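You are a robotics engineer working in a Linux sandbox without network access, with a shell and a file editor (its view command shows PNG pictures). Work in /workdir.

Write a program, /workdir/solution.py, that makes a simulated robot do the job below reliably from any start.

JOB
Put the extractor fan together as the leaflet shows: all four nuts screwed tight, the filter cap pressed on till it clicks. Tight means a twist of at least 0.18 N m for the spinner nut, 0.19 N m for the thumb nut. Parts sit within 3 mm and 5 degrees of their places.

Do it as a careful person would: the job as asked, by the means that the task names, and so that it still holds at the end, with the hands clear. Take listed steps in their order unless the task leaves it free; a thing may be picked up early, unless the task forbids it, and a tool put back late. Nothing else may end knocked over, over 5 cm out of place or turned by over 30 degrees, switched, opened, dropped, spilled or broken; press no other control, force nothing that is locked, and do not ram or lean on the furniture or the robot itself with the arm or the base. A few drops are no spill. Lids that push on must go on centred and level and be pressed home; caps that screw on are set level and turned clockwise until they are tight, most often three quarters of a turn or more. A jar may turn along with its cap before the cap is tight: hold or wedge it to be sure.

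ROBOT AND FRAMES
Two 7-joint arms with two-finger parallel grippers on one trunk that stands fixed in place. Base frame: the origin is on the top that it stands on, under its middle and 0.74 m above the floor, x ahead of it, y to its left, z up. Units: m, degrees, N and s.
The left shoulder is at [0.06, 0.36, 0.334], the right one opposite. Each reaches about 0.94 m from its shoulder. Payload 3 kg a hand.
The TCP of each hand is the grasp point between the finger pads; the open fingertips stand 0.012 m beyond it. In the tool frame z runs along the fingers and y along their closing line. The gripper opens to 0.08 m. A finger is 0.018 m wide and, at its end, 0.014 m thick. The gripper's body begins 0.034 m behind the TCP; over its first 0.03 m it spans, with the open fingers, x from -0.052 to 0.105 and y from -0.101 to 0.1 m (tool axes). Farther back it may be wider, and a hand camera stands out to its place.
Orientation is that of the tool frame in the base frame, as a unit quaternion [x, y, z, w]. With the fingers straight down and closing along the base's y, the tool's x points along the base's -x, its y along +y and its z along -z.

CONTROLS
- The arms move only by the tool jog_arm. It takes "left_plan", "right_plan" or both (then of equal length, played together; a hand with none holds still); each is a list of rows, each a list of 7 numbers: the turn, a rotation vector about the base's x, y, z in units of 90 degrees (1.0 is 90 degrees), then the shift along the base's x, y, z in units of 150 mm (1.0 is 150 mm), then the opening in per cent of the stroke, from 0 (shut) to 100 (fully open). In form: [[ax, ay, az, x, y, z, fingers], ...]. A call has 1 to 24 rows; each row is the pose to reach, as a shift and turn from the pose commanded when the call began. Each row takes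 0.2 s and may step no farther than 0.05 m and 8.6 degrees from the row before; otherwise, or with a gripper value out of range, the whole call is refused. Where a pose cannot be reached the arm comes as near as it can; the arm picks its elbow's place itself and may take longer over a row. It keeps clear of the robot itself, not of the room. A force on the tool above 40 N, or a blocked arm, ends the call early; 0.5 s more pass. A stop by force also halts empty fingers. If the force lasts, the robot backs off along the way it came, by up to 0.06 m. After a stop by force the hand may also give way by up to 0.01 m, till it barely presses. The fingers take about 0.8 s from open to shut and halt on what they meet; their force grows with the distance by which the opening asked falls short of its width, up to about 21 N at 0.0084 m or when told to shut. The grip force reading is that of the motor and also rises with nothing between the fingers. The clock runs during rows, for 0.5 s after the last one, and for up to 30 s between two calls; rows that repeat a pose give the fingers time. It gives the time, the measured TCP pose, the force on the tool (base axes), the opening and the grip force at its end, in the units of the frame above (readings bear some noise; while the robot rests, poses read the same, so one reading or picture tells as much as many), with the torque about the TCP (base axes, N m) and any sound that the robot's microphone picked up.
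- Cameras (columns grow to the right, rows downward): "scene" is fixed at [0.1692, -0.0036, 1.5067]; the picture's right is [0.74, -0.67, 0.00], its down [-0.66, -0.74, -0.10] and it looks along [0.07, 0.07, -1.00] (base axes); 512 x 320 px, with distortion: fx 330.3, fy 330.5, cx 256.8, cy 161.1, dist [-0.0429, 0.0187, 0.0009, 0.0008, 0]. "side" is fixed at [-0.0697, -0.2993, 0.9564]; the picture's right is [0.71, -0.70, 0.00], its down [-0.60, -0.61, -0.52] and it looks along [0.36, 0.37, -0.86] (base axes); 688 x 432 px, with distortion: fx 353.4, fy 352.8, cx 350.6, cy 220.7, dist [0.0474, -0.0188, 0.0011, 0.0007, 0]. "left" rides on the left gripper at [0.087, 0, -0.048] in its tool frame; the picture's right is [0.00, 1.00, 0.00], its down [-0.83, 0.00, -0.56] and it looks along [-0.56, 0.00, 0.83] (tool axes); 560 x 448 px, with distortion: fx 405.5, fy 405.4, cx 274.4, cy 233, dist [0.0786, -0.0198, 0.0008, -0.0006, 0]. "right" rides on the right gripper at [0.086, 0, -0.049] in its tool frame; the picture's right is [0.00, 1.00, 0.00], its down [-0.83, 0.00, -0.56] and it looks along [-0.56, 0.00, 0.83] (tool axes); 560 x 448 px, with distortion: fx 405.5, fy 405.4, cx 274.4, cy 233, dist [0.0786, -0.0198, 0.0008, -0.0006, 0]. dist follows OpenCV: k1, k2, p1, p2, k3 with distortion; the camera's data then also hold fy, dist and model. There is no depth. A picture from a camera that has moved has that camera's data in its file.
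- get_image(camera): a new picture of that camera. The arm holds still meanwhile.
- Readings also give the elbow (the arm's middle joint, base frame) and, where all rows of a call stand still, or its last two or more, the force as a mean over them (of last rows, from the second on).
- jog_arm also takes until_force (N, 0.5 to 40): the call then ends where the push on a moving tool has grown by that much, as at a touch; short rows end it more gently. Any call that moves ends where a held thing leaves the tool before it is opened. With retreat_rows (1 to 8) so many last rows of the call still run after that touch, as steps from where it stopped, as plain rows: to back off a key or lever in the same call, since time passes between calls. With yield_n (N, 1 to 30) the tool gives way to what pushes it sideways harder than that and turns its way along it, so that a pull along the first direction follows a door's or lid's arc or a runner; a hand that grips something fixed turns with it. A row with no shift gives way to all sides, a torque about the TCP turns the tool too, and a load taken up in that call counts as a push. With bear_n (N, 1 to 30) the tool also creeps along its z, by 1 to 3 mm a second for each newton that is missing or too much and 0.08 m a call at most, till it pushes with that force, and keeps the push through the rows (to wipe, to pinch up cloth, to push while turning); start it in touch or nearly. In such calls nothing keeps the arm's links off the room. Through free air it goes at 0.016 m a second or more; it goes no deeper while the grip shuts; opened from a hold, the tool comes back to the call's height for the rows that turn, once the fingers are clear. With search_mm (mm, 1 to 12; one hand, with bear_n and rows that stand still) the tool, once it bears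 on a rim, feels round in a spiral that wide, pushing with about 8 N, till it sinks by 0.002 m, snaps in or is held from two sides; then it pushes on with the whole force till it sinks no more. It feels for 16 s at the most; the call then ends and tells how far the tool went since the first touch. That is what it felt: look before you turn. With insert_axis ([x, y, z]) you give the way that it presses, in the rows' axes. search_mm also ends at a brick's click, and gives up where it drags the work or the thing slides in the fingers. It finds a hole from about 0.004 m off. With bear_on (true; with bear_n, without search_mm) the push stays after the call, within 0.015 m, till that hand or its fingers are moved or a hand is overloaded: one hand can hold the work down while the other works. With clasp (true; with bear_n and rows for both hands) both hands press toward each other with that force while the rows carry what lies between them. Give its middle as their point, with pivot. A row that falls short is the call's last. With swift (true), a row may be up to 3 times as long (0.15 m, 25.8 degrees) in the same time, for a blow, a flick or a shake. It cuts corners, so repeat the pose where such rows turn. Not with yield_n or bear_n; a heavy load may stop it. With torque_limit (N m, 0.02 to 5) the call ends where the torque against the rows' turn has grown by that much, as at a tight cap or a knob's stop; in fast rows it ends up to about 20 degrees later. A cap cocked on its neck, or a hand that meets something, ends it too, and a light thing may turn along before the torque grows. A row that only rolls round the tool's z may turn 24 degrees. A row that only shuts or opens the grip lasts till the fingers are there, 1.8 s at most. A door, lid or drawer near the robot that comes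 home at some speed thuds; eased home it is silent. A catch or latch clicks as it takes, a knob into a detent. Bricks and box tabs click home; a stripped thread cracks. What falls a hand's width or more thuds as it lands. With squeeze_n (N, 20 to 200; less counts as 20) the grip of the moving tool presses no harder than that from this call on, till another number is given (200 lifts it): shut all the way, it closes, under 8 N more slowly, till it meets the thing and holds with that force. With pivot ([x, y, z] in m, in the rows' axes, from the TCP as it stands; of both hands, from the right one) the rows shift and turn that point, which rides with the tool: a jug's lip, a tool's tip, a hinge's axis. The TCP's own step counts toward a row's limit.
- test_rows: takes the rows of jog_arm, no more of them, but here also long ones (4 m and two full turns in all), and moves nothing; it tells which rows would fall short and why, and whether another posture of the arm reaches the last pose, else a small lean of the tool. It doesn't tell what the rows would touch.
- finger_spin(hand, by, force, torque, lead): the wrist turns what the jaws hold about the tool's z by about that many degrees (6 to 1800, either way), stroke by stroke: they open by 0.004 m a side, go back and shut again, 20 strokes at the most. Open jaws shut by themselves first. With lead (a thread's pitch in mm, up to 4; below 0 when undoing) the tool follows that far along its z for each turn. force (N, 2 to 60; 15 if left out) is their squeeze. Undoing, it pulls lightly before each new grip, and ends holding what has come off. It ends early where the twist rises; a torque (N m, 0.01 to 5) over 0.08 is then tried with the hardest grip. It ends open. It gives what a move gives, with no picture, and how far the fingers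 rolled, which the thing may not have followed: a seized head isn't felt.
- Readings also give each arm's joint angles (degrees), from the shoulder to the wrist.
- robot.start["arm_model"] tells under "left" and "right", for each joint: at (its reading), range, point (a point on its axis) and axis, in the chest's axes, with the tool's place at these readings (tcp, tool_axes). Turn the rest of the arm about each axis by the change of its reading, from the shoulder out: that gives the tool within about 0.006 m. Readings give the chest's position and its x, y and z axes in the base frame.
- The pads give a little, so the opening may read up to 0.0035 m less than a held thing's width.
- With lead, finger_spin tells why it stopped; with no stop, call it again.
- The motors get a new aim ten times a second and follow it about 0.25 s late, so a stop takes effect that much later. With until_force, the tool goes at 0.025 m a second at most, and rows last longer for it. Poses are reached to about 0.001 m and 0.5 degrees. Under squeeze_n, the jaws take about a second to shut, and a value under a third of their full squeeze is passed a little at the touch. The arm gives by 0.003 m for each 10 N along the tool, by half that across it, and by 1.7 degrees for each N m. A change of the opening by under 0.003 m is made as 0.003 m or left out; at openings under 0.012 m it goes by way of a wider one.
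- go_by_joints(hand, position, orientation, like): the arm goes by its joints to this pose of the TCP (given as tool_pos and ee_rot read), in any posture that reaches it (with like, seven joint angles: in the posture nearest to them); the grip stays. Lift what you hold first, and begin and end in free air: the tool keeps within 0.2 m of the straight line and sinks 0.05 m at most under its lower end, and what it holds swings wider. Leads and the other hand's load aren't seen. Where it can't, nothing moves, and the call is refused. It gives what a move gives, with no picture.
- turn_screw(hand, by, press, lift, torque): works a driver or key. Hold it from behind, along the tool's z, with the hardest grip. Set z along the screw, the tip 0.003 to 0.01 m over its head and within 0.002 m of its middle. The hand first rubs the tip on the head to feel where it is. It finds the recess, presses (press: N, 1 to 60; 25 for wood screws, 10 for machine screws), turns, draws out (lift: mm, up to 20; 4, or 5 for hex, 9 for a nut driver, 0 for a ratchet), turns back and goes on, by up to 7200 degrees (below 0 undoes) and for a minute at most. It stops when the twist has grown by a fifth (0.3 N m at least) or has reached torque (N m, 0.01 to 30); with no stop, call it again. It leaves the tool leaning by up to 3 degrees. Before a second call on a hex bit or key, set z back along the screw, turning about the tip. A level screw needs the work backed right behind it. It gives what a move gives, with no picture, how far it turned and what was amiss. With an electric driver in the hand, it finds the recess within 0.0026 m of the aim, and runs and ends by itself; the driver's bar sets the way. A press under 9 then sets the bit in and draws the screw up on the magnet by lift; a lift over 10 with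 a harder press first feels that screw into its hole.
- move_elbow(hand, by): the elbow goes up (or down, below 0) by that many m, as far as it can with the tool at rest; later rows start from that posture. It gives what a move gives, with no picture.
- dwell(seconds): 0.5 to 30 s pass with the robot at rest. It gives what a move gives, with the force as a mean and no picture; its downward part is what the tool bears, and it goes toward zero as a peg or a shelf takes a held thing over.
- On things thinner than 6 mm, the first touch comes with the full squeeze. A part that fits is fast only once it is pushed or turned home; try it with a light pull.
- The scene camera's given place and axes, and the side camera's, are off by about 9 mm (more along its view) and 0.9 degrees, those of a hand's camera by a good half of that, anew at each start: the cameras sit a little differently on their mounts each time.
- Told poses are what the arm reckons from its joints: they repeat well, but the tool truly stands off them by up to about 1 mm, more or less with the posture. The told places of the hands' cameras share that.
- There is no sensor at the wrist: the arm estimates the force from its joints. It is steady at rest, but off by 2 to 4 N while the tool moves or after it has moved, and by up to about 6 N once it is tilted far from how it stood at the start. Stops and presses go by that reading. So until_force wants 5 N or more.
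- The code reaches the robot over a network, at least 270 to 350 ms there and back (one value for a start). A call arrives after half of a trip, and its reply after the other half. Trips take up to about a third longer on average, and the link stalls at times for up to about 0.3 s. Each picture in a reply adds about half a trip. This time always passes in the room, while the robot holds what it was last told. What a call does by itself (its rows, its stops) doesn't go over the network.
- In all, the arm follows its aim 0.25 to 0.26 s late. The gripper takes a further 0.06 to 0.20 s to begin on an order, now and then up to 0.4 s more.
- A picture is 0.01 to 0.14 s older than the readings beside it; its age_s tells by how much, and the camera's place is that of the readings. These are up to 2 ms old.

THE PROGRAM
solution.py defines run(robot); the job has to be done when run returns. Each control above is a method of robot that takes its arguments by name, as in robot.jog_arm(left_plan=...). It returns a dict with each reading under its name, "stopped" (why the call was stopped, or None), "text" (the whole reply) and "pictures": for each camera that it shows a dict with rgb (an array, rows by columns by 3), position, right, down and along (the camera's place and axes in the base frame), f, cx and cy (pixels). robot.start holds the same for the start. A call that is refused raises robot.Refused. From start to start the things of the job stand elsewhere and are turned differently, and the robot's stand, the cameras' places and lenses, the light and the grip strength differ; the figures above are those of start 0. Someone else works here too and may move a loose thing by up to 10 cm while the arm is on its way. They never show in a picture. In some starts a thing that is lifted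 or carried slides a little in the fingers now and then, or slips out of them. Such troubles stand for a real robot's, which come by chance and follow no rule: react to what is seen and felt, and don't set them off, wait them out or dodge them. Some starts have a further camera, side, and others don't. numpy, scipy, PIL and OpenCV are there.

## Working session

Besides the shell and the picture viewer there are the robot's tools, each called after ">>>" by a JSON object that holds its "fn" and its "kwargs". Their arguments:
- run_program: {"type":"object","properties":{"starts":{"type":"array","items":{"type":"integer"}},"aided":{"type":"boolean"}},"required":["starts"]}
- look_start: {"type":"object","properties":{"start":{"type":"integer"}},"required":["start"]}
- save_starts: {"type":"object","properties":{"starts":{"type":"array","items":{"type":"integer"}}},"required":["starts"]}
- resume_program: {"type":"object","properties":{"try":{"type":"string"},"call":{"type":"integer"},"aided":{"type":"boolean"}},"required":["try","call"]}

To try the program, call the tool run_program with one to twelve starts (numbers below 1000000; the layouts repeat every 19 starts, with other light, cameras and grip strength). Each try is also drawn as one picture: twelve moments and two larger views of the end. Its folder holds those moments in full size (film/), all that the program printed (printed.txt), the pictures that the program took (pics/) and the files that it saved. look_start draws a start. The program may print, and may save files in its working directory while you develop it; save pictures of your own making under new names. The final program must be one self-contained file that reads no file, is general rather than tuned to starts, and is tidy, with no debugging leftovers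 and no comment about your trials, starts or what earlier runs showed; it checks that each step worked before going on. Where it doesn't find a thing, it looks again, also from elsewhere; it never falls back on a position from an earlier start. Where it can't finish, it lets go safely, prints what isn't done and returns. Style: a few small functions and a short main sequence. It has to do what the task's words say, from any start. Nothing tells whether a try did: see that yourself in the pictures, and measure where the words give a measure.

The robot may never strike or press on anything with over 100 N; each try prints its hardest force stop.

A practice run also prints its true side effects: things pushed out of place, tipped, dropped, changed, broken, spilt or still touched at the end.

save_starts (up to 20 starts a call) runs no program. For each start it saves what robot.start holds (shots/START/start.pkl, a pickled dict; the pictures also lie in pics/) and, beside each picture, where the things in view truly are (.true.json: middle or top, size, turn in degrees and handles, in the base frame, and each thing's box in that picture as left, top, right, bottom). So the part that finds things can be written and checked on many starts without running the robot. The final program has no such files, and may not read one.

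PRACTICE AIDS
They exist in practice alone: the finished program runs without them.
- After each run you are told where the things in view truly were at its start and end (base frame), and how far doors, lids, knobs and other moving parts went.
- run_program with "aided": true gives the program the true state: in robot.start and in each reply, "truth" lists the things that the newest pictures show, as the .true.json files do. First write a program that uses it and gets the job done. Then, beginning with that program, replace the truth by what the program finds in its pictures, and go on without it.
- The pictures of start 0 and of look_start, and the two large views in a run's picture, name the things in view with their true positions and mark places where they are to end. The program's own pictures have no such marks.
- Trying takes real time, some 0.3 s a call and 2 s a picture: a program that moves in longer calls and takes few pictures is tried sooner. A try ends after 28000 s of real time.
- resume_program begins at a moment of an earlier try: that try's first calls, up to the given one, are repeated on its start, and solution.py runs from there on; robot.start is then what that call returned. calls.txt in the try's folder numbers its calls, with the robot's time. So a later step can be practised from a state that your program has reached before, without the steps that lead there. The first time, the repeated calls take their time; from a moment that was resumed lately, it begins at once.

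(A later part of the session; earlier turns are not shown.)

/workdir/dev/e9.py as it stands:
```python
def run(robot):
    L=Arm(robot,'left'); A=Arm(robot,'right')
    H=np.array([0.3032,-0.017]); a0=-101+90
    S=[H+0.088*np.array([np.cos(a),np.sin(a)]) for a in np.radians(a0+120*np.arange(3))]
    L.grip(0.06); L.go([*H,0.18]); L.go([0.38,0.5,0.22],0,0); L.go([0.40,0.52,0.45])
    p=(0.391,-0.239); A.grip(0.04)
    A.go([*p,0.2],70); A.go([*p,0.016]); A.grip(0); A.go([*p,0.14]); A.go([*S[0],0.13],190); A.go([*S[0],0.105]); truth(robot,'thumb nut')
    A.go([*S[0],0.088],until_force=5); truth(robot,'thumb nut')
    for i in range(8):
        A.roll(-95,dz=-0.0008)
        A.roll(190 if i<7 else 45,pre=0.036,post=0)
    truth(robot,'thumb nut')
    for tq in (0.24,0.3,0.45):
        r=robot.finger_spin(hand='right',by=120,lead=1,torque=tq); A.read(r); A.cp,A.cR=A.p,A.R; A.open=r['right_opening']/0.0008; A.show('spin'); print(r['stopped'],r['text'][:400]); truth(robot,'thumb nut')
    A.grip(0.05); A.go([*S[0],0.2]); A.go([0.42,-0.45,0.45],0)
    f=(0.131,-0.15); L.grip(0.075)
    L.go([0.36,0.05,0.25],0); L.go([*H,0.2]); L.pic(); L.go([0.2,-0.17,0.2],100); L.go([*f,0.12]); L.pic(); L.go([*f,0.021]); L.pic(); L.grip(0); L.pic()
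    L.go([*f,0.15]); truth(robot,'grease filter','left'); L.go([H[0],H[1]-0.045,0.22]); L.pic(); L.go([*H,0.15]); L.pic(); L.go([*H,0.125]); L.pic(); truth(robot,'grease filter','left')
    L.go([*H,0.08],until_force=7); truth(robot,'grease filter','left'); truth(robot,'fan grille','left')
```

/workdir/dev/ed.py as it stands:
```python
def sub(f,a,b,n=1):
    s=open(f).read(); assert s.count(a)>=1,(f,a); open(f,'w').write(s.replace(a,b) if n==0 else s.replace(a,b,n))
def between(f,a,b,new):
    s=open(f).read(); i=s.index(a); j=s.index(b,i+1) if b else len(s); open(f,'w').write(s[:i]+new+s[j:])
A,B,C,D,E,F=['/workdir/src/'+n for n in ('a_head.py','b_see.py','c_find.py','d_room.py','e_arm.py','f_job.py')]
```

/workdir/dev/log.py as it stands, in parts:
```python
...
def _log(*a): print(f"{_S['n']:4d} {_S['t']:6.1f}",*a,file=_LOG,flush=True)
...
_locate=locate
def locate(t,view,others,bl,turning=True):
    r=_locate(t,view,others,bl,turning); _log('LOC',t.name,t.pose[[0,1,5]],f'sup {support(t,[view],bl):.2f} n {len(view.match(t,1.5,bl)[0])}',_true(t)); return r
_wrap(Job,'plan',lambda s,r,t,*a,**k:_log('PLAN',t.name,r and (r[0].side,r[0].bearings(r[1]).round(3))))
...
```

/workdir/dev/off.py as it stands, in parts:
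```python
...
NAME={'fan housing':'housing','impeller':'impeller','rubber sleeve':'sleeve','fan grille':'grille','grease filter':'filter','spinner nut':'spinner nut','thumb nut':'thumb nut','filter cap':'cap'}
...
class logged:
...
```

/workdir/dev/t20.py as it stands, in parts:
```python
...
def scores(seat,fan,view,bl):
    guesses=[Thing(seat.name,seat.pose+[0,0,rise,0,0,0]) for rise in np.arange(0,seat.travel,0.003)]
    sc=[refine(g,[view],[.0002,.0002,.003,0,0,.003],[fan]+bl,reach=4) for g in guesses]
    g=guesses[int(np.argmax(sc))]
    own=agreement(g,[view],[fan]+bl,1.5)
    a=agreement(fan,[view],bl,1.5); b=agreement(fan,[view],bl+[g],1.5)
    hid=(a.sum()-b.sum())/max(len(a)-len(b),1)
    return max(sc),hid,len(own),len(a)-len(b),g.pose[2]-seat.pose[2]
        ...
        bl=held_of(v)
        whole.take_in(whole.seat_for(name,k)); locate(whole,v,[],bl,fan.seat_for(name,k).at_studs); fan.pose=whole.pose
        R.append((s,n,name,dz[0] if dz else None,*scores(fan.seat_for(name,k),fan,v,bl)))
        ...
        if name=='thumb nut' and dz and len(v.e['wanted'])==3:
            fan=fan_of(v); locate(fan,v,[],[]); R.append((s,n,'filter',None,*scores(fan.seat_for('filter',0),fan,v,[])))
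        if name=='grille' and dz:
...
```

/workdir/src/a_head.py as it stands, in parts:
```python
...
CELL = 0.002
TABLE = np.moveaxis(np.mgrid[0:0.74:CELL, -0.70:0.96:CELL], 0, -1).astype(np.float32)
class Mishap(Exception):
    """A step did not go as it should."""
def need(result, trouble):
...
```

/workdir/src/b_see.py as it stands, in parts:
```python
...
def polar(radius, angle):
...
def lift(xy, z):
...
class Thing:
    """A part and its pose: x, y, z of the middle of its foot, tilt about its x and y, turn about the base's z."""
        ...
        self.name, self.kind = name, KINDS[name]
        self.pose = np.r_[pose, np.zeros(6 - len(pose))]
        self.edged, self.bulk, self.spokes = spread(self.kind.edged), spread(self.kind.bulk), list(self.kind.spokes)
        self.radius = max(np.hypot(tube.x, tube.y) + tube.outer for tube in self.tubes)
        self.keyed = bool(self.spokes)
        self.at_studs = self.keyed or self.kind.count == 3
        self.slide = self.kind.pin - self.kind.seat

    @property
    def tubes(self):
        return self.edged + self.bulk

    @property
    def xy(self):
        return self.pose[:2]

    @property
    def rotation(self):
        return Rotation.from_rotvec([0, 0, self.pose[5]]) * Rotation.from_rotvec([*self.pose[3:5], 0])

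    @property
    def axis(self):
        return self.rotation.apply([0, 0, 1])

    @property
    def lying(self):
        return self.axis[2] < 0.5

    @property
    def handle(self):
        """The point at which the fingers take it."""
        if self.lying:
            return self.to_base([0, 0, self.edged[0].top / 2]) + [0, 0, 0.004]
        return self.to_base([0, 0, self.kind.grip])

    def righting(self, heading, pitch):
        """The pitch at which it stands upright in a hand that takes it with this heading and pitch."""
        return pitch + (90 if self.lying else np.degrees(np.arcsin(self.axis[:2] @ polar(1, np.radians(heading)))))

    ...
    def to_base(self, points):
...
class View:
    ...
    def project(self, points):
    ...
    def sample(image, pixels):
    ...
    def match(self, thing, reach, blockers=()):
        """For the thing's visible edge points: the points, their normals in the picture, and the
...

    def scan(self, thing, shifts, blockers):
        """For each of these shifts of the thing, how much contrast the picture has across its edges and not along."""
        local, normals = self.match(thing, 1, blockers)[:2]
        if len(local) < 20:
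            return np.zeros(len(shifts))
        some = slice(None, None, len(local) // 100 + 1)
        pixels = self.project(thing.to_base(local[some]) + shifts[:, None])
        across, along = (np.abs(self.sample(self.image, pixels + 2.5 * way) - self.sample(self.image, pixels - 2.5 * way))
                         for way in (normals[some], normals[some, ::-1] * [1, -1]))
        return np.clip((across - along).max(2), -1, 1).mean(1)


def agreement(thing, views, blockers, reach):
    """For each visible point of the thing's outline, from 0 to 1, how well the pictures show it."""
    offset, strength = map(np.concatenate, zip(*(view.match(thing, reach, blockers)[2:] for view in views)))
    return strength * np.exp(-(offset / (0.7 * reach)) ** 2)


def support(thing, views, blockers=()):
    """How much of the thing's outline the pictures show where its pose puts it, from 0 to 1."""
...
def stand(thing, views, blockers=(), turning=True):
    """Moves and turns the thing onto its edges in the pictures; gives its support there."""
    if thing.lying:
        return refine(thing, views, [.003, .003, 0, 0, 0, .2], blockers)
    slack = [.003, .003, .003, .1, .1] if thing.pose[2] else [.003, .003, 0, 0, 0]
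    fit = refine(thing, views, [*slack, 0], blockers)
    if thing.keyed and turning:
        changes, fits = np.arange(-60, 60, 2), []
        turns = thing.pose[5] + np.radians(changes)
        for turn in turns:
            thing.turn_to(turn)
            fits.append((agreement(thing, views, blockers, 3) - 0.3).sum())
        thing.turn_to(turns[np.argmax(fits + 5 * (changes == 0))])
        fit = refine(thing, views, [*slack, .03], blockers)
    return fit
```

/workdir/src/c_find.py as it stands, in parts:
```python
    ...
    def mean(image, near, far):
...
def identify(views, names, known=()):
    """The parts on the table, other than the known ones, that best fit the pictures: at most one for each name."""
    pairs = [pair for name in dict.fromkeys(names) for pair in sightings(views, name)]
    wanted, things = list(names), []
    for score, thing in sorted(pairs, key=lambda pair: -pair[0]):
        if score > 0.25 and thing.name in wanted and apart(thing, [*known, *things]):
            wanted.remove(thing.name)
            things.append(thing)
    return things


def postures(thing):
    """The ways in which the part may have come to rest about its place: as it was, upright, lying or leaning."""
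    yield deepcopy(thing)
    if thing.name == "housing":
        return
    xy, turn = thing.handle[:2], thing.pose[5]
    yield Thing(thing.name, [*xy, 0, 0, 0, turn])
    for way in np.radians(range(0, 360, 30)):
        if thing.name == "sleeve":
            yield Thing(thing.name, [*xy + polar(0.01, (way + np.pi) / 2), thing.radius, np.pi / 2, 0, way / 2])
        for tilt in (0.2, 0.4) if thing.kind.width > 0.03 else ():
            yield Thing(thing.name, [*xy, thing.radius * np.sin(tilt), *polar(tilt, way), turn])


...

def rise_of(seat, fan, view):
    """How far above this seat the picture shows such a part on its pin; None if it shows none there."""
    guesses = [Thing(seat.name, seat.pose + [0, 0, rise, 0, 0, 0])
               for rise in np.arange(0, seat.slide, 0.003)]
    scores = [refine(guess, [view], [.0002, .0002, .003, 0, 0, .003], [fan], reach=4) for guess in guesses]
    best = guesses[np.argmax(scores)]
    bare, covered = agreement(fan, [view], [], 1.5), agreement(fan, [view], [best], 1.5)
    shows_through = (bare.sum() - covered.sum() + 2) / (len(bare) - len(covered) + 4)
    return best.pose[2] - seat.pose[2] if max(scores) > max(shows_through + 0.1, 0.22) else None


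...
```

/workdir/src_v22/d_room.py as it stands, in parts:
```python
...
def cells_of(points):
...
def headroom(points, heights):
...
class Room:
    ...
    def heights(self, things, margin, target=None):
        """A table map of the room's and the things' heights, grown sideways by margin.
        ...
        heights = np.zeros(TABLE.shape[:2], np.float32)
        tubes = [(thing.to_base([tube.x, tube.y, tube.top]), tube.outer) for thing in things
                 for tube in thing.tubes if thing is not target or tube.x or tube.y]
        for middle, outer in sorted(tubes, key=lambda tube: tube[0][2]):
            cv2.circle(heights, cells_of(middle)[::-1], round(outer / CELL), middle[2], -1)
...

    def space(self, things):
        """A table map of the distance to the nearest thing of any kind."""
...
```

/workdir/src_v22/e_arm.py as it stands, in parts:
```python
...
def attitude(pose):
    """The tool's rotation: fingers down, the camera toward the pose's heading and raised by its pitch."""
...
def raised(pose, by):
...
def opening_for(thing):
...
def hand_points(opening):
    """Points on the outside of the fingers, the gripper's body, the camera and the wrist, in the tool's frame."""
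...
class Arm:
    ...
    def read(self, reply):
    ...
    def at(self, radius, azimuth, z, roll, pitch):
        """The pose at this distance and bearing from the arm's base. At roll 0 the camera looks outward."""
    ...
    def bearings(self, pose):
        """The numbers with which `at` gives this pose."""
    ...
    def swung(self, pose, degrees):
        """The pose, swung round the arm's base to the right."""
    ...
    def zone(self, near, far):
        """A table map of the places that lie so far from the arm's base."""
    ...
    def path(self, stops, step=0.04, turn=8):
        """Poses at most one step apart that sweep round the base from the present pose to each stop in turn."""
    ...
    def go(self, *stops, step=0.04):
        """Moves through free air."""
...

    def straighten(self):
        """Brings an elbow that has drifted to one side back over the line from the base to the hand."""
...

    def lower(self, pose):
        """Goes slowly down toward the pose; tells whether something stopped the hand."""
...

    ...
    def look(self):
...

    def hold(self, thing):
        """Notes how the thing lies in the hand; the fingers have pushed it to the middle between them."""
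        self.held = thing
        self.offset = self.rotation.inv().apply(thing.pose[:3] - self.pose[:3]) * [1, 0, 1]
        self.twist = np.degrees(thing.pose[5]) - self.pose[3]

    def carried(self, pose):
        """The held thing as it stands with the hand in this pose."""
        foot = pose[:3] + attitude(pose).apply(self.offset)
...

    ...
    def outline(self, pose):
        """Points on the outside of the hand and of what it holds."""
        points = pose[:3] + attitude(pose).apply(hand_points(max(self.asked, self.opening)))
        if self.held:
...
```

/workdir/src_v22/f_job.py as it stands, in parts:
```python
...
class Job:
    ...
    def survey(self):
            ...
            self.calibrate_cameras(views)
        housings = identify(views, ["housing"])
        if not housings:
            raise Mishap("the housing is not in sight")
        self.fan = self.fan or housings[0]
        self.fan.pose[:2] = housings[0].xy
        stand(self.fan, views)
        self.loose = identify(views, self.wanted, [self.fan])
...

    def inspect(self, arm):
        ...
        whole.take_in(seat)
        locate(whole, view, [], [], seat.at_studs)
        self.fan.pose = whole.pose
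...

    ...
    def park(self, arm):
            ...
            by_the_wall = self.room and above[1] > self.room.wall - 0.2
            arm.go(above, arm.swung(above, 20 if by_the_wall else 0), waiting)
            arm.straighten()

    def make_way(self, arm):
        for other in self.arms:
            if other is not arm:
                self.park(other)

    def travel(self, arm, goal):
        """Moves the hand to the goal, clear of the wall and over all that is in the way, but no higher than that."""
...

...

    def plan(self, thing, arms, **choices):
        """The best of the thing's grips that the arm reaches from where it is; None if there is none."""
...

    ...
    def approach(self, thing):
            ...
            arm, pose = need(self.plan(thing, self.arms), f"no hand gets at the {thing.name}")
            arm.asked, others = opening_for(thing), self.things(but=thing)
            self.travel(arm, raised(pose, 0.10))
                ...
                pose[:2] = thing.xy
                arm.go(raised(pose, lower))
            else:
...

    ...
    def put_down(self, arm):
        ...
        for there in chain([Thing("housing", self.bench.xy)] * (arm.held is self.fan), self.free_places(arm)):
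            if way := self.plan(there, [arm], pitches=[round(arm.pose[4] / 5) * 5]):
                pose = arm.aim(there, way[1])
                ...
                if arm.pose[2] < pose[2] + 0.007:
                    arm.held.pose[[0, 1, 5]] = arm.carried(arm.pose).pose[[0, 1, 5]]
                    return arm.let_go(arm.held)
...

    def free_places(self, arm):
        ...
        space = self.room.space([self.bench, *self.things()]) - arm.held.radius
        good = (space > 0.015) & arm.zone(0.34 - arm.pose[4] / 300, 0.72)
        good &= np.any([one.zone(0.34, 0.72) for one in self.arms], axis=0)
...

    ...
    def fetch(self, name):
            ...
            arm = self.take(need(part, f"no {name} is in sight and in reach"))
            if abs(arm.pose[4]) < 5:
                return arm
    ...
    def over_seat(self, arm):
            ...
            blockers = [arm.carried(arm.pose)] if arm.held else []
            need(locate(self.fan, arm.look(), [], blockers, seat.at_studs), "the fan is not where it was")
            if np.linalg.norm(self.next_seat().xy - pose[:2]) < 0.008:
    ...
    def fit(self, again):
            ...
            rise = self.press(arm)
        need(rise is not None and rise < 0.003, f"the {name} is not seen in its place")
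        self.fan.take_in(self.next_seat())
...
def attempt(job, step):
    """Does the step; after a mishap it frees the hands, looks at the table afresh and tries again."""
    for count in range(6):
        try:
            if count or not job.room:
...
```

View /workdir/tmp/a.png

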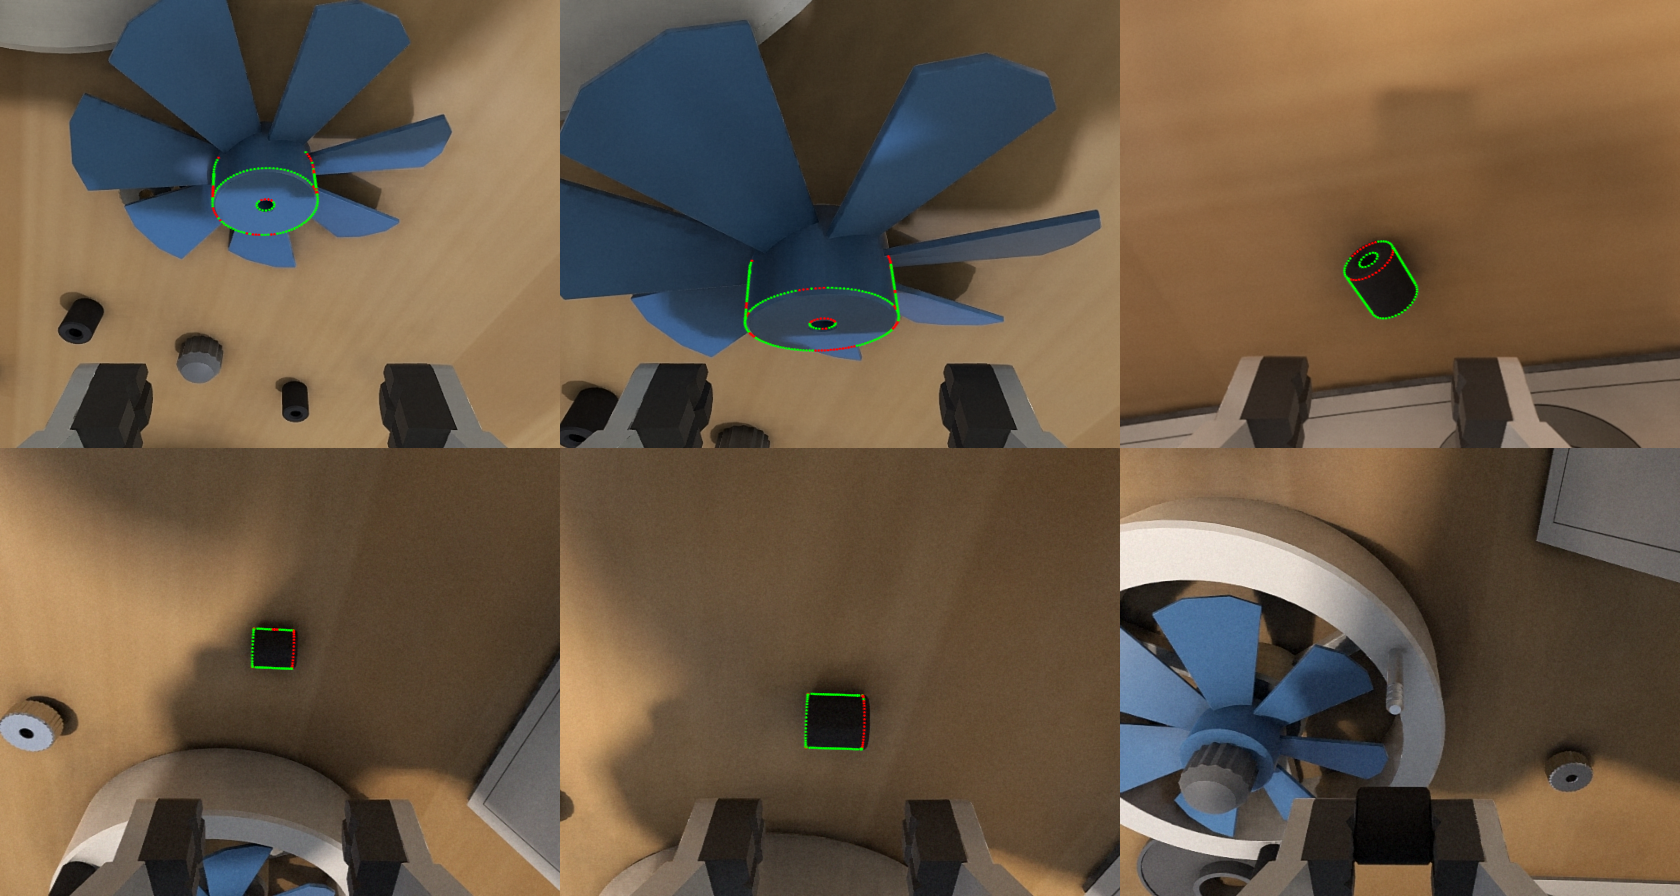

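```bash
cd /workdir; cat > /tmp/e.py <<'EOF'
exec(open('/workdir/dev/ed.py').read())
between(B,'''    @property
    def lying(self):''','    def righting(','''    @property
    def tipped(self):
        return self.axis[2] < 0.9999

    @property
    def lying(self):
        return self.axis[2] < 0.5

    @property
    def middle(self):
        return self.to_base([0, 0, self.edged[0].top / 2])

    def grip_pose(self, heading, pitch):
        """The pose in which a hand with this heading and pitch takes it."""
        point = self.to_base([0, 0, self.kind.grip])
        if self.lying:
            point = self.middle + lift(polar(0.004, np.radians(heading)), 0.004)
        return np.r_[point + [0, 0, 0.003 * (pitch != 0)], heading, pitch]

''')
sub(C,"thing.handle[:2], thing.pose[5]","thing.middle[:2], thing.pose[5]")
sub(C,"sorted(pairs, key=lambda pair: -pair[0]):\n        if score","sorted(pairs, key=lambda pair: (pair[1].radius < 0.05, -pair[0])):\n        if score")
between(D,"        tubes = [(thing.to_base","        for middle, outer",'''        tubes = [(thing.to_base([tube.x, tube.y, tube.top]) + [0, 0, tube.outer * np.hypot(*thing.axis[:2])], tube.outer)
                 for thing in things for tube in thing.tubes if thing is not target or tube.x or tube.y]
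''')
between(E,"    def hold(self, thing):","    def carried(",'''    def hold(self, thing):
        """Notes how the thing lies in the hand; the fingers have pushed it to the middle between them."""
        foot = thing.middle - lift(polar(0.01, np.radians(self.pose[3])), 0) if thing.lying else thing.pose[:3]
        self.held, self.offset = thing, self.rotation.inv().apply(foot - self.pose[:3]) * [1, 0, 1]
        self.twist = np.degrees(thing.pose[5]) - self.pose[3]
        self.level = round(thing.righting(*self.pose[3:]) / 5) * 5

''')
sub(E,'''        """The held thing as it stands with the hand in this pose."""''','''        """The held thing, upright, with the hand in this pose."""''')
between(E,"        points = pose[:3] + attitude(pose).apply(hand_points(max",None,'''        points = hand_points(max(self.asked, self.opening))
        if self.held:
            rings = polar(np.linspace(0, self.held.radius, 9)[:, None], np.arange(48) * np.pi / 24).reshape(-1, 2)
            points = np.vstack([points, self.offset + attitude([0, 0, 0, 0, self.level]).inv().apply(lift(rings, 0))])
        return pose[:3] + attitude(pose).apply(points)
''')
between(E,"    def straighten(self):","    def lower(",'''    def go_by_joints(self, pose):
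        """Goes to the pose with the elbow over the line from the base to the hand."""
        _, azimuth, _, roll, _ = self.bearings(pose) * -np.sign(self.base[1])
        joints = self.reply[self.side + "_joint angles"]
        self.read(self.robot.go_by_joints(hand=self.side, position=pose[:3].tolist(),
                                          orientation=attitude(pose).as_quat().tolist(),
                                          like=[azimuth, 10, 0, joints[3], 0, joints[5], -roll]))

    def straighten(self):
        """Brings back an elbow that has drifted to one side."""
        if abs(self.reply[self.side + "_joint angles"][2]) > 25:
            self.go_by_joints(self.pose)

''')
# job
between(F,"        housings = identify(","        stand(self.fan, views)",'''        housings = identify(views, ["housing"])
        self.fan = self.fan or need(housings, "the housing is not in sight")[0]
        if housings:
            self.fan.pose[:2] = housings[0].xy
''')
sub(F,"locate(whole, view, [], [], seat.at_studs)","locate(whole, view, [], seat.at_studs)")
sub(F,"locate(self.fan, arm.look(), [], blockers, seat.at_studs)","locate(self.fan, arm.look(), blockers, seat.at_studs)")
sub(F,'''            arm.go(above, arm.swung(above, 20 if by_the_wall else 0), waiting)
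            arm.straighten()
''','''            try:
                arm.go(above, arm.swung(above, 20 if by_the_wall else 0), waiting)
            except Mishap:
                need(arm.pose[2] > 0.2, f"the {arm.side} arm is stuck")
                arm.go_by_joints(waiting)
            arm.straighten()
''')
between(F,"    def travel(self, arm, goal):","    def plan(",'''    def routes(self, arm, goal, step):
        """Ways to the goal, the best first: the shortest or, with a load, those that lead over bare wood."""
        ways = [[arm.swung(arm.pose, swing), arm.swung(goal, swing)] for swing in (0, 20, 40)]
        toll = np.ones(TABLE.shape[:2])
        if arm.held:
            _, azimuth, *rest = (arm.bearings(arm.pose) + arm.bearings(goal)) / 2
            turns = [arm.at(radius, azimuth + swing, *rest)
                     for radius, swing in product((.36, .44, .52, .60), (-30, -15, 0, 15, 30))]
            ways += [[turn] for turn in turns if turn[0] > 0.2]
            toll += 6 * (self.room.space(self.things()) < arm.held.radius + 0.008)
        routes = [np.array(arm.path([*way, goal], step, turn=4)) for way in ways]
        return sorted(routes, key=lambda route: toll[cells_of(route[1:])] @ np.hypot(*np.diff(route[:, :2].T)))

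    def travel(self, arm, goal):
        """Moves the hand to the goal, clear of the wall and over all that is in the way, but no higher than that."""
        self.make_way(arm)
        heights, step = self.room.heights(self.things(), 0.008), 0.012 if arm.held else 0.02
        for route in self.routes(arm, goal, step):
            route[1:-1, 2] = min(arm.pose[2], goal[2])
            points = np.array([arm.outline(pose) for pose in route])
            if points[..., 1].max() < self.room.wall - 0.005:
                least = route[:, 2] + np.maximum(0.025 - headroom(points, heights).min(1), 0)
                least[1:-1] = ndimage.maximum_filter1d(least[1:-1], 5)
                ahead = step * np.arange(len(route))
                route[:, 2] = (least - np.abs(ahead[:, None] - ahead)).max(1)
                return arm.go(route[0], *route[::2], route[-1], goal, step=2.1 * step)
        raise Mishap("the wall is in the way")

    def grips(self, thing, arms, among, pitches=(0, 15, 25, 35, 45), headings=range(0, 360, 10)):
        """The arms and poses, the best first, in which a hand stands at the thing's grip and clear of all else."""
        maps = [self.room.heights(among, margin, thing) for margin in (0.006, 0.016, 0.03)]
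        if thing.tipped:
            pitches, headings = (-20, *pitches), np.degrees(np.arctan2(*thing.axis[1::-1])) + [0, 180]
        hand, options = hand_points(opening_for(thing)), []
        for arm, pitch, heading in product(arms, pitches, headings):
            pose = thing.grip_pose(heading, pitch)
            radius, _, _, roll, _ = arm.bearings(pose)
            wrist = radius + 0.207 * np.sin(np.radians(pitch)) * np.cos(np.radians(roll))
            points = pose[:3] + attitude(pose).apply(hand)
            near = [np.mean(headroom(points, heights) < 0.0015) for heights in maps]
            if (near[0] == 0 and points[:, 1].max() < self.room.wall - 0.015 and 0.315 - pitch / 1500 < wrist < 0.79
                    and abs(roll - arm.mid_roll) < 130 and (pitch <= 0 or abs(roll) < 55)):
                strain = abs(thing.righting(heading, pitch)) / 15 + abs(roll - arm.mid_roll) / 300
                strain += 8 * max(abs(wrist - 0.53) - 0.17, 0) + 0.2 * (arm.pose[2] > 0.4)
                strain += 5 * (np.linalg.norm(pose[:2] - arm.base * [1, -1]) < 0.25)
                options.append((10 * sum(near) + strain, arm, pose))
        return [option[1:] for option in sorted(options, key=lambda option: option[0])]

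''')
between(F,"            arm.asked, others = opening_for(thing)","                arm.go(raised(pose, lower))",'''            arm.asked, axis = opening_for(thing), thing.axis
            self.travel(arm, raised(pose, 0.10))
            for lower in (0.04, 0.02):
                need(locate(thing, arm.look(), self.things(but=thing)), f"the {thing.name} is not where it was")
                planned, pose = pose, thing.grip_pose(*pose[3:])
                if np.linalg.norm(pose - planned) > 0.008 or abs(thing.axis @ axis) < 0.99:
                    break
''')
sub(F,"pitches=[round(arm.pose[4] / 5) * 5]","pitches=[np.clip(arm.level, -20, 50)]")
sub(F,"arm.held.pose[[0, 1, 5]] = arm.carried(arm.pose).pose[[0, 1, 5]]","arm.held.pose = arm.carried(arm.pose).pose * [1, 1, 0, 0, 0, 1]")
sub(F,"arm.zone(0.34 - arm.pose[4] / 300, 0.72)","arm.zone(0.34 - arm.level / 300, 0.72 - max(arm.level, 0) / 600)")
sub(F,"if abs(arm.pose[4]) < 5:","if arm.level == 0 and not part.tipped:")
sub(F,"rise < 0.003, f","rise < 0.0035, f")
sub(F,"range(6):\n        try","range(8):\n        try")
sub('/workdir/dev/log.py',"""def locate(t,view,others,bl,turning=True):
    r=_locate(t,view,others,bl,turning); _log('LOC',t.name,t.pose[[0,1,5]]""","""def locate(t,view,bl,turning=True):
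    r=_locate(t,view,bl,turning); _log('LOC',t.name,t.pose if t.tipped else t.pose[[0,1,5]]""")
EOF
python3 /tmp/e.py; sed -i 's/seat.travel/seat.slide/; s/locate(whole,v,\[\],bl/locate(whole,v,bl/; s/locate(fan,v,\[\],\[\])/locate(fan,v,[])/g' dev/t20.py
(time python3 dev/t24.py 021_start{46,49,50,51,52,53,54,55,56} > tmp/o1 2>&1 &  python3 dev/t24.py 021_start{57,59,60} 019_start{42,43,44,45,47,48} > tmp/o2 2>&1; wait); cat tmp/o1 tmp/o2
```

```text
46 11 [] bench [ 0.368 -0.018] [0.49, 0.46] [('thumb nut', [('r', 0)]), ('thumb nut', [('r', 0)]), ('housing', [('r', 0)])] pitched [('grille', 15), ('spinner nut', 45)]
49 11 [] bench [ 0.392 -0.05 ] [0.53, 0.45] [('filter', [('l', 0)]), ('thumb nut', [('l', 0)]), ('housing', [('r', 0)])] pitched [('grille', 15)]
50 11 [] bench [ 0.428 -0.136] [0.62, 0.43] [('thumb nut', [('l', 0)]), ('spinner nut', [('r', 0)]), ('housing', [('l', 25)])] pitched [('grille', 15)]
51 11 [] bench [ 0.36  -0.006] [0.47, 0.46] [('thumb nut', [('r', 0)]), ('housing', [('l', 35)])] pitched [('grille', 25), ('filter', 45)]
52 11 [] bench [ 0.402 -0.052] [0.54, 0.46] [('thumb nut', [('r', 0)]), ('thumb nut', [('r', 0)]), ('housing', [('r', 0)])] pitched [('grille', 25)]
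53 11 [] bench [ 0.398 -0.074] [0.55, 0.44] [('filter', [('l', 0)]), ('thumb nut', [('r', 0)]), ('thumb nut', [('r', 0)]), ('housing', [('l', 35)])] pitched [('grille', 15), ('sleeve', 15)]
54 11 [] bench [0.356 0.   ] [0.47, 0.47] [('thumb nut', [('r', 0)]), ('thumb nut', [('l', 0)]), ('housing', [('l', 35)])] pitched [('grille', 15)]
55 11 [] bench [0.318 0.   ] [0.44, 0.44] [('filter', [('l', 0)]), ('thumb nut', [('l', 0)]), ('spinner nut', [('r', 0)]), ('housing', [('l', 25)])] pitched []
56 11 [] bench [0.314 0.   ] [0.44, 0.44] [('impeller', [('r', 0)]), ('thumb nut', [('r', 0)]), ('thumb nut', [('r', 0)]), ('housing', [('l', 35)])] pitched [('grille', 15)]
57 11 [] bench [ 0.382 -0.028] [0.5, 0.46] [('thumb nut', [('r', 0)]), ('housing', [('l', 25)])] pitched [('grille', 35), ('filter', 25)]
59 11 [] bench [ 0.38  -0.022] [0.5, 0.47] [('housing', [('l', 25)])] pitched [('grille', 35), ('cap', 15)]
60 11 [] bench [0.348 0.   ] [0.46, 0.46] [('thumb nut', [('l', 0)]), ('housing', [('l', 25)])] pitched [('grille', 25)]
42 11 [] bench [0.374 0.052] [0.44, 0.52] [('thumb nut', [('r', 0)]), ('thumb nut', [('l', 0)]), ('housing', [('r', 0)])] pitched [('filter', 35), ('sleeve', 25)]
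43 11 [] bench [0.358 0.014] [0.46, 0.48] [('thumb nut', [('l', 0)]), ('thumb nut', [('l', 0)]), ('spinner nut', [('l', 0)]), ('housing', [('l', 15)])] pitched [('impeller', 35)]
44 11 [] bench [ 0.374 -0.054] [0.52, 0.44] [('thumb nut', [('l', 0)]), ('spinner nut', [('r', 0)]), ('housing', [('l', 25)])] pitched []
45 11 [] bench [0.346 0.   ] [0.46, 0.46] [('thumb nut', [('r', 0)]), ('housing', [('l', 25)])] pitched [('grille', 25), ('filter', 25)]
47 11 [] bench [ 0.426 -0.102] [0.59, 0.45] [('filter', [('l', 0)]), ('thumb nut', [('l', 0)]), ('housing', [('l', 25)])] pitched []
48 11 [] bench [ 0.43 -0.13] [0.61, 0.44] [('spinner nut', [('r', 0)]), ('thumb nut', [('r', 45)]), ('housing', [('l', 35)])] pitched [('filter', 35)]
real	4m11.964s
user	4m9.296s
sys	0m0.297s
```

```bash
cd /workdir; cat > dev/t27.py <<'EOF'
exec(open('/workdir/dev/off.py').read())
import time,re,collections
out=collections.defaultdict(list); rng=np.random.default_rng(0)
for s in sys.argv[1:]:
    V=logged(f'runs/{s}'); L=open(f'runs/{s}/log.txt').read()
    for n,name in re.findall(r'^ *(\d+) +[\d.]+ LOC ([a-z ]+) \[',L,re.M):
        if name=='housing': continue
        v=V[int(n)]; loose=[Thing(a,p) for a,p in v.e['loose']]
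        th=min((t for t in loose if t.name==name),key=lambda t:np.linalg.norm(t.xy-v.tcp[:2]))
        T=[t for t in v.e['truth'] if NAME.get(t['name'])==name]
        if not T: continue
        T=min(T,key=lambda t:np.linalg.norm(th.xy-t['centre'][:2])); c=np.array(T['centre'][:2])
        if name=='grille': c-=polar(0.0095,np.radians(T['yaw']+90))
        d0=np.linalg.norm(th.xy-c)
        bl=[t for t in loose if t is not th]+[Thing('housing',v.e['fan'])]
        t0=time.time(); ok=locate(th,v,bl); dt=time.time()-t0; sup=support(th,[v],bl); err=np.linalg.norm(th.xy-c)
        out[name].append((round(sup,2),round(dt,1)))
        if th.tipped or th.pose[2] or err>0.003 or not ok: print(s,n,name,ok,th.pose,f'sup {sup:.2f} d0 {d0*1000:.1f} err {err*1000:.1f} tilt',T['tilt'],flush=True)
for k in out: print(k,len(out[k]),sorted(out[k])[:8],max(b for a,b in out[k]))
EOF
python3 dev/t27.py 022_start{61,62,63,64,65,66,68,69,70,73} > tmp/o1 2>&1 & python3 dev/t27.py 021_start{46,49,50,51,52,53,54,55,56,57,59,60} > tmp/o2 2>&1; wait; cat tmp/o1 tmp/o2
```

```text
022_start62 189 sleeve False [ 0.285   0.1743  0.      0.      0.     -0.    ] sup 0.00 d0 48.9 err 49.3 tilt 0
022_start65 59 thumb nut False [0.3421 0.0198 0.     0.     0.     0.    ] sup 0.01 d0 74.5 err 75.1 tilt 0
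022_start68 75 thumb nut False [ 0.4976 -0.0046  0.      0.      0.      0.    ] sup 0.00 d0 83.9 err 83.9 tilt 0
022_start68 304 sleeve True [0.4477 0.4029 0.0089 1.5708 0.     1.8548] sup 0.71 d0 2.8 err 11.7 tilt 90
022_start68 306 sleeve True [0.448  0.403  0.0089 1.5708 0.     1.855 ] sup 0.77 d0 3.0 err 11.4 tilt 90
022_start68 334 sleeve True [0.4477 0.4027 0.0089 1.5708 0.     1.8557] sup 0.69 d0 2.7 err 11.8 tilt 90
022_start68 362 sleeve True [0.4478 0.403  0.0089 1.5708 0.     1.8511] sup 0.72 d0 2.8 err 11.6 tilt 90
022_start68 390 sleeve True [0.4478 0.4027 0.0089 1.5708 0.     1.857 ] sup 0.69 d0 2.3 err 11.7 tilt 90
022_start68 392 sleeve True [0.4483 0.4029 0.0089 1.5708 0.     1.8556] sup 0.77 d0 2.9 err 11.2 tilt 90
022_start68 420 sleeve True [0.4479 0.4029 0.0089 1.5708 0.     1.855 ] sup 0.72 d0 3.0 err 11.5 tilt 90
022_start69 109 impeller True [0.1264 0.1175 0.     0.     0.     0.    ] sup 0.64 d0 3.4 err 3.4 tilt 0
022_start69 232 sleeve False [0.4735 0.3189 0.     0.     0.     0.    ] sup 0.00 d0 89.8 err 89.8 tilt 0
022_start70 91 impeller True [ 0.1822  0.0528  0.0151  0.2078  0.0758 -0.    ] sup 0.32 d0 67.1 err 61.2 tilt 0
thumb nut 82 [(np.float64(0.0), 0.2), (np.float64(0.01), 0.2), (np.float64(0.14), 0.0), (np.float64(0.15), 0.0), (np.float64(0.16), 0.0), (np.float64(0.17), 0.0), (np.float64(0.17), 0.0), (np.float64(0.18), 0.0)] 0.2
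impeller 22 [(np.float64(0.17), 2.3), (np.float64(0.18), 0.0), (np.float64(0.21), 0.0), (np.float64(0.29), 0.0), (np.float64(0.32), 2.1), (np.float64(0.4), 0.0), (np.float64(0.46), 0.0), (np.float64(0.47), 0.0)] 2.3
spinner nut 23 [(np.float64(0.13), 0.2), (np.float64(0.19), 0.1), (np.float64(0.24), 0.1), (np.float64(0.25), 0.2), (np.float64(0.26), 0.0), (np.float64(0.31), 0.2), (np.float64(0.33), 0.2), (np.float64(0.33), 0.2)] 0.2
sleeve 69 [(np.float64(0.0), 0.3), (np.float64(0.0), 0.4), (np.float64(0.51), 0.0), (np.float64(0.54), 0.0), (np.float64(0.54), 0.0), (np.float64(0.55), 0.0), (np.float64(0.56), 0.0), (np.float64(0.57), 0.0)] 0.4
grille 24 [(np.float64(0.31), 1.0), (np.float64(0.31), 1.0), (np.float64(0.31), 1.0), (np.float64(0.39), 1.0), (np.float64(0.4), 0.9), (np.float64(0.4), 1.0), (np.float64(0.55), 1.0), (np.float64(0.56), 0.9)] 1.1
filter 22 [(np.float64(0.37), 0.0), (np.float64(0.37), 0.0), (np.float64(0.37), 0.0), (np.float64(0.38), 0.0), (np.float64(0.46), 0.0), (np.float64(0.46), 0.0), (np.float64(0.5), 0.0), (np.float64(0.52), 0.0)] 0.0
cap 18 [(np.float64(0.32), 0.0), (np.float64(0.33), 0.0), (np.float64(0.35), 0.0), (np.float64(0.38), 0.0), (np.float64(0.39), 0.0), (np.float64(0.4), 0.0), (np.float64(0.43), 0.0), (np.float64(0.45), 0.0)] 0.0
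021_start50 58 spinner nut False [ 0.4596 -0.1061  0.      0.      0.      0.    ] sup 0.00 d0 69.7 err 69.4 tilt 0
021_start51 90 impeller True [0.1737 0.0471 0.     0.     0.     0.    ] sup 0.56 d0 2.7 err 3.0 tilt 0
021_start51 295 thumb nut True [ 0.3895 -0.1767  0.      0.      0.     -0.    ] sup 0.24 d0 0.8 err 4.7 tilt 0
021_start52 87 spinner nut True [0.405  0.112  0.0017 0.0522 0.0883 0.    ] sup 0.61 d0 0.6 err 1.0 tilt 0
021_start52 354 thumb nut True [ 0.2261 -0.238   0.      0.      0.      0.    ] sup 0.13 d0 1.0 err 3.6 tilt 0
021_start53 59 filter False [ 0.2402 -0.0667  0.      0.      0.     -0.    ] sup 0.00 d0 74.1 err 74.3 tilt 0
021_start54 182 sleeve False [0.4326 0.3613 0.     0.     0.     0.    ] sup 0.00 d0 54.1 err 54.1 tilt 0
021_start55 59 filter False [ 0.2041 -0.0423 -0.0012  0.0599 -0.108  -0.    ] sup 0.05 d0 51.1 err 50.5 tilt 0
021_start56 73 impeller True [0.2262 0.0097 0.0038 0.4004 0.052  0.    ] sup 0.37 d0 62.6 err 52.1 tilt 0
021_start56 112 thumb nut True [ 0.3335 -0.0119  0.      0.      0.     -0.    ] sup 0.26 d0 1.9 err 4.9 tilt 0
021_start57 89 impeller True [0.1732 0.1067 0.     0.     0.     0.    ] sup 0.50 d0 2.7 err 3.0 tilt 0
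thumb nut 80 [(np.float64(0.13), 0.0), (np.float64(0.15), 0.0), (np.float64(0.15), 0.0), (np.float64(0.18), 0.0), (np.float64(0.18), 0.0), (np.float64(0.18), 0.0), (np.float64(0.19), 0.0), (np.float64(0.2), 0.0)] 0.2
impeller 30 [(np.float64(0.18), 0.0), (np.float64(0.24), 0.0), (np.float64(0.24), 2.3), (np.float64(0.3), 0.0), (np.float64(0.31), 0.0), (np.float64(0.31), 0.0), (np.float64(0.37), 1.9), (np.float64(0.42), 0.0)] 2.3
spinner nut 42 [(np.float64(0.0), 0.2), (np.float64(0.11), 0.1), (np.float64(0.12), 0.2), (np.float64(0.13), 0.2), (np.float64(0.14), 0.2), (np.float64(0.16), 0.1), (np.float64(0.16), 0.2), (np.float64(0.23), 0.2)] 0.2
filter 28 [(np.float64(0.0), 3.2), (np.float64(0.05), 2.6), (np.float64(0.31), 0.0), (np.float64(0.32), 0.0), (np.float64(0.34), 0.0), (np.float64(0.39), 0.0), (np.float64(0.4), 0.0), (np.float64(0.4), 0.0)] 3.2
sleeve 64 [(np.float64(0.0), 0.3), (np.float64(0.49), 0.0), (np.float64(0.53), 0.0), (np.float64(0.54), 0.0), (np.float64(0.58), 0.0), (np.float64(0.58), 0.0), (np.float64(0.58), 0.0), (np.float64(0.58), 0.0)] 0.3
grille 38 [(np.float64(0.22), 1.0), (np.float64(0.26), 1.0), (np.float64(0.28), 1.0), (np.float64(0.33), 0.9), (np.float64(0.35), 0.9), (np.float64(0.36), 1.0), (np.float64(0.39), 1.0), (np.float64(0.39), 1.0)] 1.1
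cap 24 [(np.float64(0.31), 0.0), (np.float64(0.32), 0.0), (np.float64(0.34), 0.0), (np.float64(0.34), 0.0), (np.float64(0.35), 0.0), (np.float64(0.37), 0.0), (np.float64(0.38), 0.0), (np.float64(0.4), 0.0)] 0.0
```

```bash
cd /workdir; cat > /tmp/e.py <<'EOF'
exec(open('/workdir/dev/ed.py').read())
between(C,'def postures(','def rise_of(','''def tipped_postures(thing):
    """The ways in which the part may have come to rest after a fall: lying, or leaning on something."""
    xy, ways = thing.middle[:2], np.radians(range(0, 360, 30))
    if thing.name == "sleeve":
        return [Thing(thing.name, [*xy, thing.radius, np.pi / 2, 0, way / 2]) for way in ways]
    return [Thing(thing.name, [*xy, thing.radius * np.sin(tilt), *polar(tilt, way), thing.pose[5]])
            for tilt, way in product((0.2, 0.4), ways) if thing.kind.width > 0.03]


def locate(thing, view, blockers, turning=True):
    """Measures how the thing stands, even if it has been moved or has tipped; tells whether it is in sight."""
    best = stand(thing, [view], blockers, turning) - 0.07 * thing.tipped
    if best < 0.48:
        upright = deepcopy(thing)
        upright.pose[2:5] = 0
        view.seek(upright, min(0.015 + thing.radius, 0.1), 0, blockers)
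        tipped = sorted(tipped_postures(thing),
                        key=lambda guess: -view.seek(guess, 0.03, 0.006 * (not guess.lying), blockers))
        for guess in [upright, *tipped[:3]]:
            fit = stand(guess, [view], blockers, turning) - 0.07 * guess.tipped
            if fit > max(best + 0.03, 0.3) and (guess is upright or guess.axis[2] < 0.99 or guess.pose[2] > 0.008):
                best, thing.pose = fit, guess.pose
    return best > 0.18


''')
between(B,"    def scan(self","def agreement(",'''    def seek(self, thing, wide, high, blockers):
        """Shifts the thing, within these bounds, to where the picture has most contrast across its edges
        and least along them; gives that contrast."""
        local, normals = self.match(thing, 1, blockers)[:2]
        if len(local) < 20:
            return 0
        some, level = slice(None, None, len(local) // 100 + 1), np.arange(-wide, wide, CELL)
        shifts = np.array(list(product(level, level, np.arange(-high, high + 0.001, CELL))))
        pixels = self.project(thing.to_base(local[some]) + shifts[:, None])
        across, along = (np.abs(self.sample(self.image, pixels + way) - self.sample(self.image, pixels - way))
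                         for way in (2.5 * normals[some], normals[some, ::-1] * [2.5, -2.5]))
        contrast = np.clip((across - along).max(2), -1, 1).mean(1)
        thing.pose[:3] += shifts[contrast.argmax()]
        return contrast.max()


''')
sub(B,"if thing.pose[2] else","if thing.tipped else")
EOF
python3 /tmp/e.py; sed -i 's/if th.tipped or th.pose\[2\] or err>0.003 or not ok/if th.tipped or d0>0.01 or err>0.004 or not ok/; s/(round(sup,2),round(dt,1))/(float(round(sup,2)),round(dt,1))/' dev/t27.py
python3 dev/t27.py 022_start{61,62,63,64,65,66,67,68,69,70,71,73} > tmp/o1 2>&1 & python3 dev/t27.py 021_start{46,49,50,51,52,53,54,55,56,57,59,60} > tmp/o2 2>&1; wait; cat tmp/o1 tmp/o2
```

```text
022_start62 189 sleeve False [ 0.2848  0.1741  0.     -0.     -0.     -0.    ] sup 0.00 d0 48.9 err 49.5 tilt 0
022_start65 59 thumb nut False [ 0.3426  0.02    0.      0.     -0.      0.    ] sup 0.01 d0 74.5 err 75.5 tilt 0
022_start67 142 impeller True [ 0.3259 -0.0177  0.0213 -0.3201 -0.1764 -0.    ] sup 0.62 d0 12.0 err 6.0 tilt 21
022_start67 144 impeller True [ 0.3261 -0.0175  0.0208 -0.3071 -0.1692 -0.    ] sup 0.59 d0 10.6 err 5.9 tilt 21
022_start67 172 impeller True [ 0.3261 -0.018   0.021  -0.321  -0.1751 -0.    ] sup 0.67 d0 14.7 err 6.3 tilt 21
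022_start67 200 impeller True [ 0.326  -0.0179  0.0213 -0.3227 -0.1772 -0.    ] sup 0.65 d0 15.0 err 6.3 tilt 21
022_start67 229 impeller True [ 0.326  -0.0171  0.02   -0.3104 -0.1739 -0.    ] sup 0.67 d0 14.5 err 5.5 tilt 21
022_start67 257 impeller True [ 0.3259 -0.0176  0.0208 -0.317  -0.1754 -0.    ] sup 0.66 d0 11.6 err 5.9 tilt 21
022_start67 259 impeller True [ 0.3261 -0.0172  0.0207 -0.3069 -0.1695 -0.    ] sup 0.62 d0 10.6 err 5.6 tilt 21
022_start68 75 thumb nut False [ 0.4976 -0.0046  0.      0.     -0.      0.    ] sup 0.00 d0 83.9 err 83.9 tilt 0
022_start68 304 sleeve True [0.4477 0.4029 0.0089 1.5708 0.     1.8547] sup 0.71 d0 2.8 err 11.7 tilt 90
022_start68 306 sleeve True [0.448  0.403  0.0089 1.5708 0.     1.8551] sup 0.77 d0 3.0 err 11.4 tilt 90
022_start68 334 sleeve True [0.4477 0.4027 0.0089 1.5708 0.     1.855 ] sup 0.69 d0 2.7 err 11.8 tilt 90
022_start68 362 sleeve True [0.4478 0.403  0.0089 1.5708 0.     1.8515] sup 0.72 d0 2.8 err 11.6 tilt 90
022_start68 390 sleeve True [0.4478 0.4027 0.0089 1.5708 0.     1.8567] sup 0.69 d0 2.3 err 11.7 tilt 90
022_start68 392 sleeve True [0.4483 0.4029 0.0089 1.5708 0.     1.8564] sup 0.77 d0 2.9 err 11.2 tilt 90
022_start68 420 sleeve True [0.4479 0.4029 0.0089 1.5708 0.     1.8552] sup 0.71 d0 3.0 err 11.6 tilt 90
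022_start69 232 sleeve False [ 0.4735  0.3189 -0.     -0.     -0.      0.    ] sup 0.00 d0 89.8 err 89.8 tilt 0
022_start70 91 impeller False [ 0.1746  0.0489 -0.     -0.     -0.      0.    ] sup 0.03 d0 67.1 err 67.5 tilt 0
022_start71 122 spinner nut False [ 0.4055  0.1123 -0.      0.      0.      0.    ] sup 0.05 d0 74.5 err 73.3 tilt 1
022_start71 274 sleeve True [ 0.4735  0.0957  0.0089  1.5708 -0.      0.5199] sup 0.78 d0 1.6 err 12.0 tilt 90
022_start71 276 sleeve True [ 0.4738  0.0959  0.0089  1.5708 -0.      0.5149] sup 0.74 d0 3.5 err 12.1 tilt 90
022_start71 288 sleeve True [0.3876 0.1206 0.0089 1.5708 0.     1.7012] sup 0.60 d0 8.1 err 12.5 tilt 90
022_start71 290 sleeve True [0.3878 0.1201 0.0089 1.5708 0.     1.7071] sup 0.69 d0 3.0 err 12.3 tilt 90
thumb nut 88 [(0.0, 0.1), (0.01, 0.1), (0.33, 0.0), (0.33, 0.1), (0.36, 0.1), (0.37, 0.0), (0.38, 0.1), (0.39, 0.1)] 0.1
impeller 33 [(0.03, 2.1), (0.46, 2.2), (0.5, 0.0), (0.51, 0.0), (0.51, 0.0), (0.54, 0.0), (0.54, 0.0), (0.56, 0.0)] 2.4
spinner nut 29 [(0.05, 0.0), (0.18, 0.1), (0.26, 0.1), (0.31, 0.1), (0.33, 0.0), (0.36, 0.1), (0.37, 0.1), (0.38, 0.0)] 0.1
sleeve 79 [(0.0, 0.2), (0.0, 0.3), (0.6, 0.2), (0.69, 0.2), (0.69, 0.2), (0.69, 0.2), (0.71, 0.2), (0.71, 0.2)] 0.3
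grille 24 [(0.34, 8.4), (0.36, 8.2), (0.37, 7.6), (0.44, 8.0), (0.48, 0.9), (0.48, 1.0), (0.58, 0.8), (0.59, 0.9)] 8.4
filter 22 [(0.42, 2.8), (0.43, 2.7), (0.43, 2.8), (0.46, 3.0), (0.54, 0.0), (0.55, 0.0), (0.56, 0.0), (0.59, 0.0)] 3.0
cap 18 [(0.5, 0.0), (0.57, 0.0), (0.62, 0.0), (0.64, 0.0), (0.68, 0.0), (0.68, 0.0), (0.71, 0.0), (0.73, 0.0)] 0.0
021_start50 58 spinner nut False [ 0.4596 -0.1071 -0.     -0.      0.      0.    ] sup 0.01 d0 69.7 err 68.5 tilt 0
021_start53 59 filter True [ 0.1708 -0.0715  0.     -0.     -0.     -0.    ] sup 0.58 d0 74.1 err 4.8 tilt 0
021_start54 182 sleeve False [ 0.4326  0.3613 -0.     -0.     -0.      0.    ] sup 0.00 d0 54.1 err 54.1 tilt 0
021_start55 59 filter True [ 0.2528 -0.0251  0.     -0.      0.     -0.    ] sup 0.60 d0 51.1 err 1.2 tilt 0
021_start56 73 impeller False [ 0.2246 -0.0006 -0.     -0.      0.      0.    ] sup 0.15 d0 62.6 err 62.1 tilt 0
thumb nut 80 [(0.35, 0.0), (0.35, 0.1), (0.37, 0.0), (0.37, 0.0), (0.38, 0.0), (0.38, 0.1), (0.39, 0.0), (0.39, 0.1)] 0.1
impeller 30 [(0.15, 2.1), (0.49, 0.0), (0.52, 0.0), (0.53, 0.0), (0.53, 0.0), (0.53, 0.0), (0.54, 0.0), (0.54, 0.0)] 2.1
spinner nut 42 [(0.01, 0.1), (0.25, 0.1), (0.26, 0.1), (0.27, 0.1), (0.28, 0.1), (0.28, 0.1), (0.29, 0.1), (0.31, 0.1)] 0.1
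filter 28 [(0.36, 3.1), (0.38, 3.0), (0.43, 2.8), (0.45, 2.5), (0.46, 3.1), (0.48, 2.4), (0.53, 0.0), (0.55, 0.0)] 3.1
sleeve 64 [(0.0, 0.2), (0.77, 0.0), (0.78, 0.0), (0.78, 0.0), (0.78, 0.0), (0.79, 0.0), (0.79, 0.0), (0.79, 0.0)] 0.2
grille 38 [(0.25, 8.2), (0.32, 8.1), (0.34, 8.2), (0.38, 7.6), (0.39, 7.0), (0.41, 7.7), (0.41, 8.1), (0.46, 7.2)] 8.2
cap 24 [(0.5, 0.0), (0.55, 0.0), (0.57, 0.0), (0.58, 0.0), (0.58, 0.0), (0.62, 0.0), (0.64, 0.0), (0.67, 0.0)] 0.0
```

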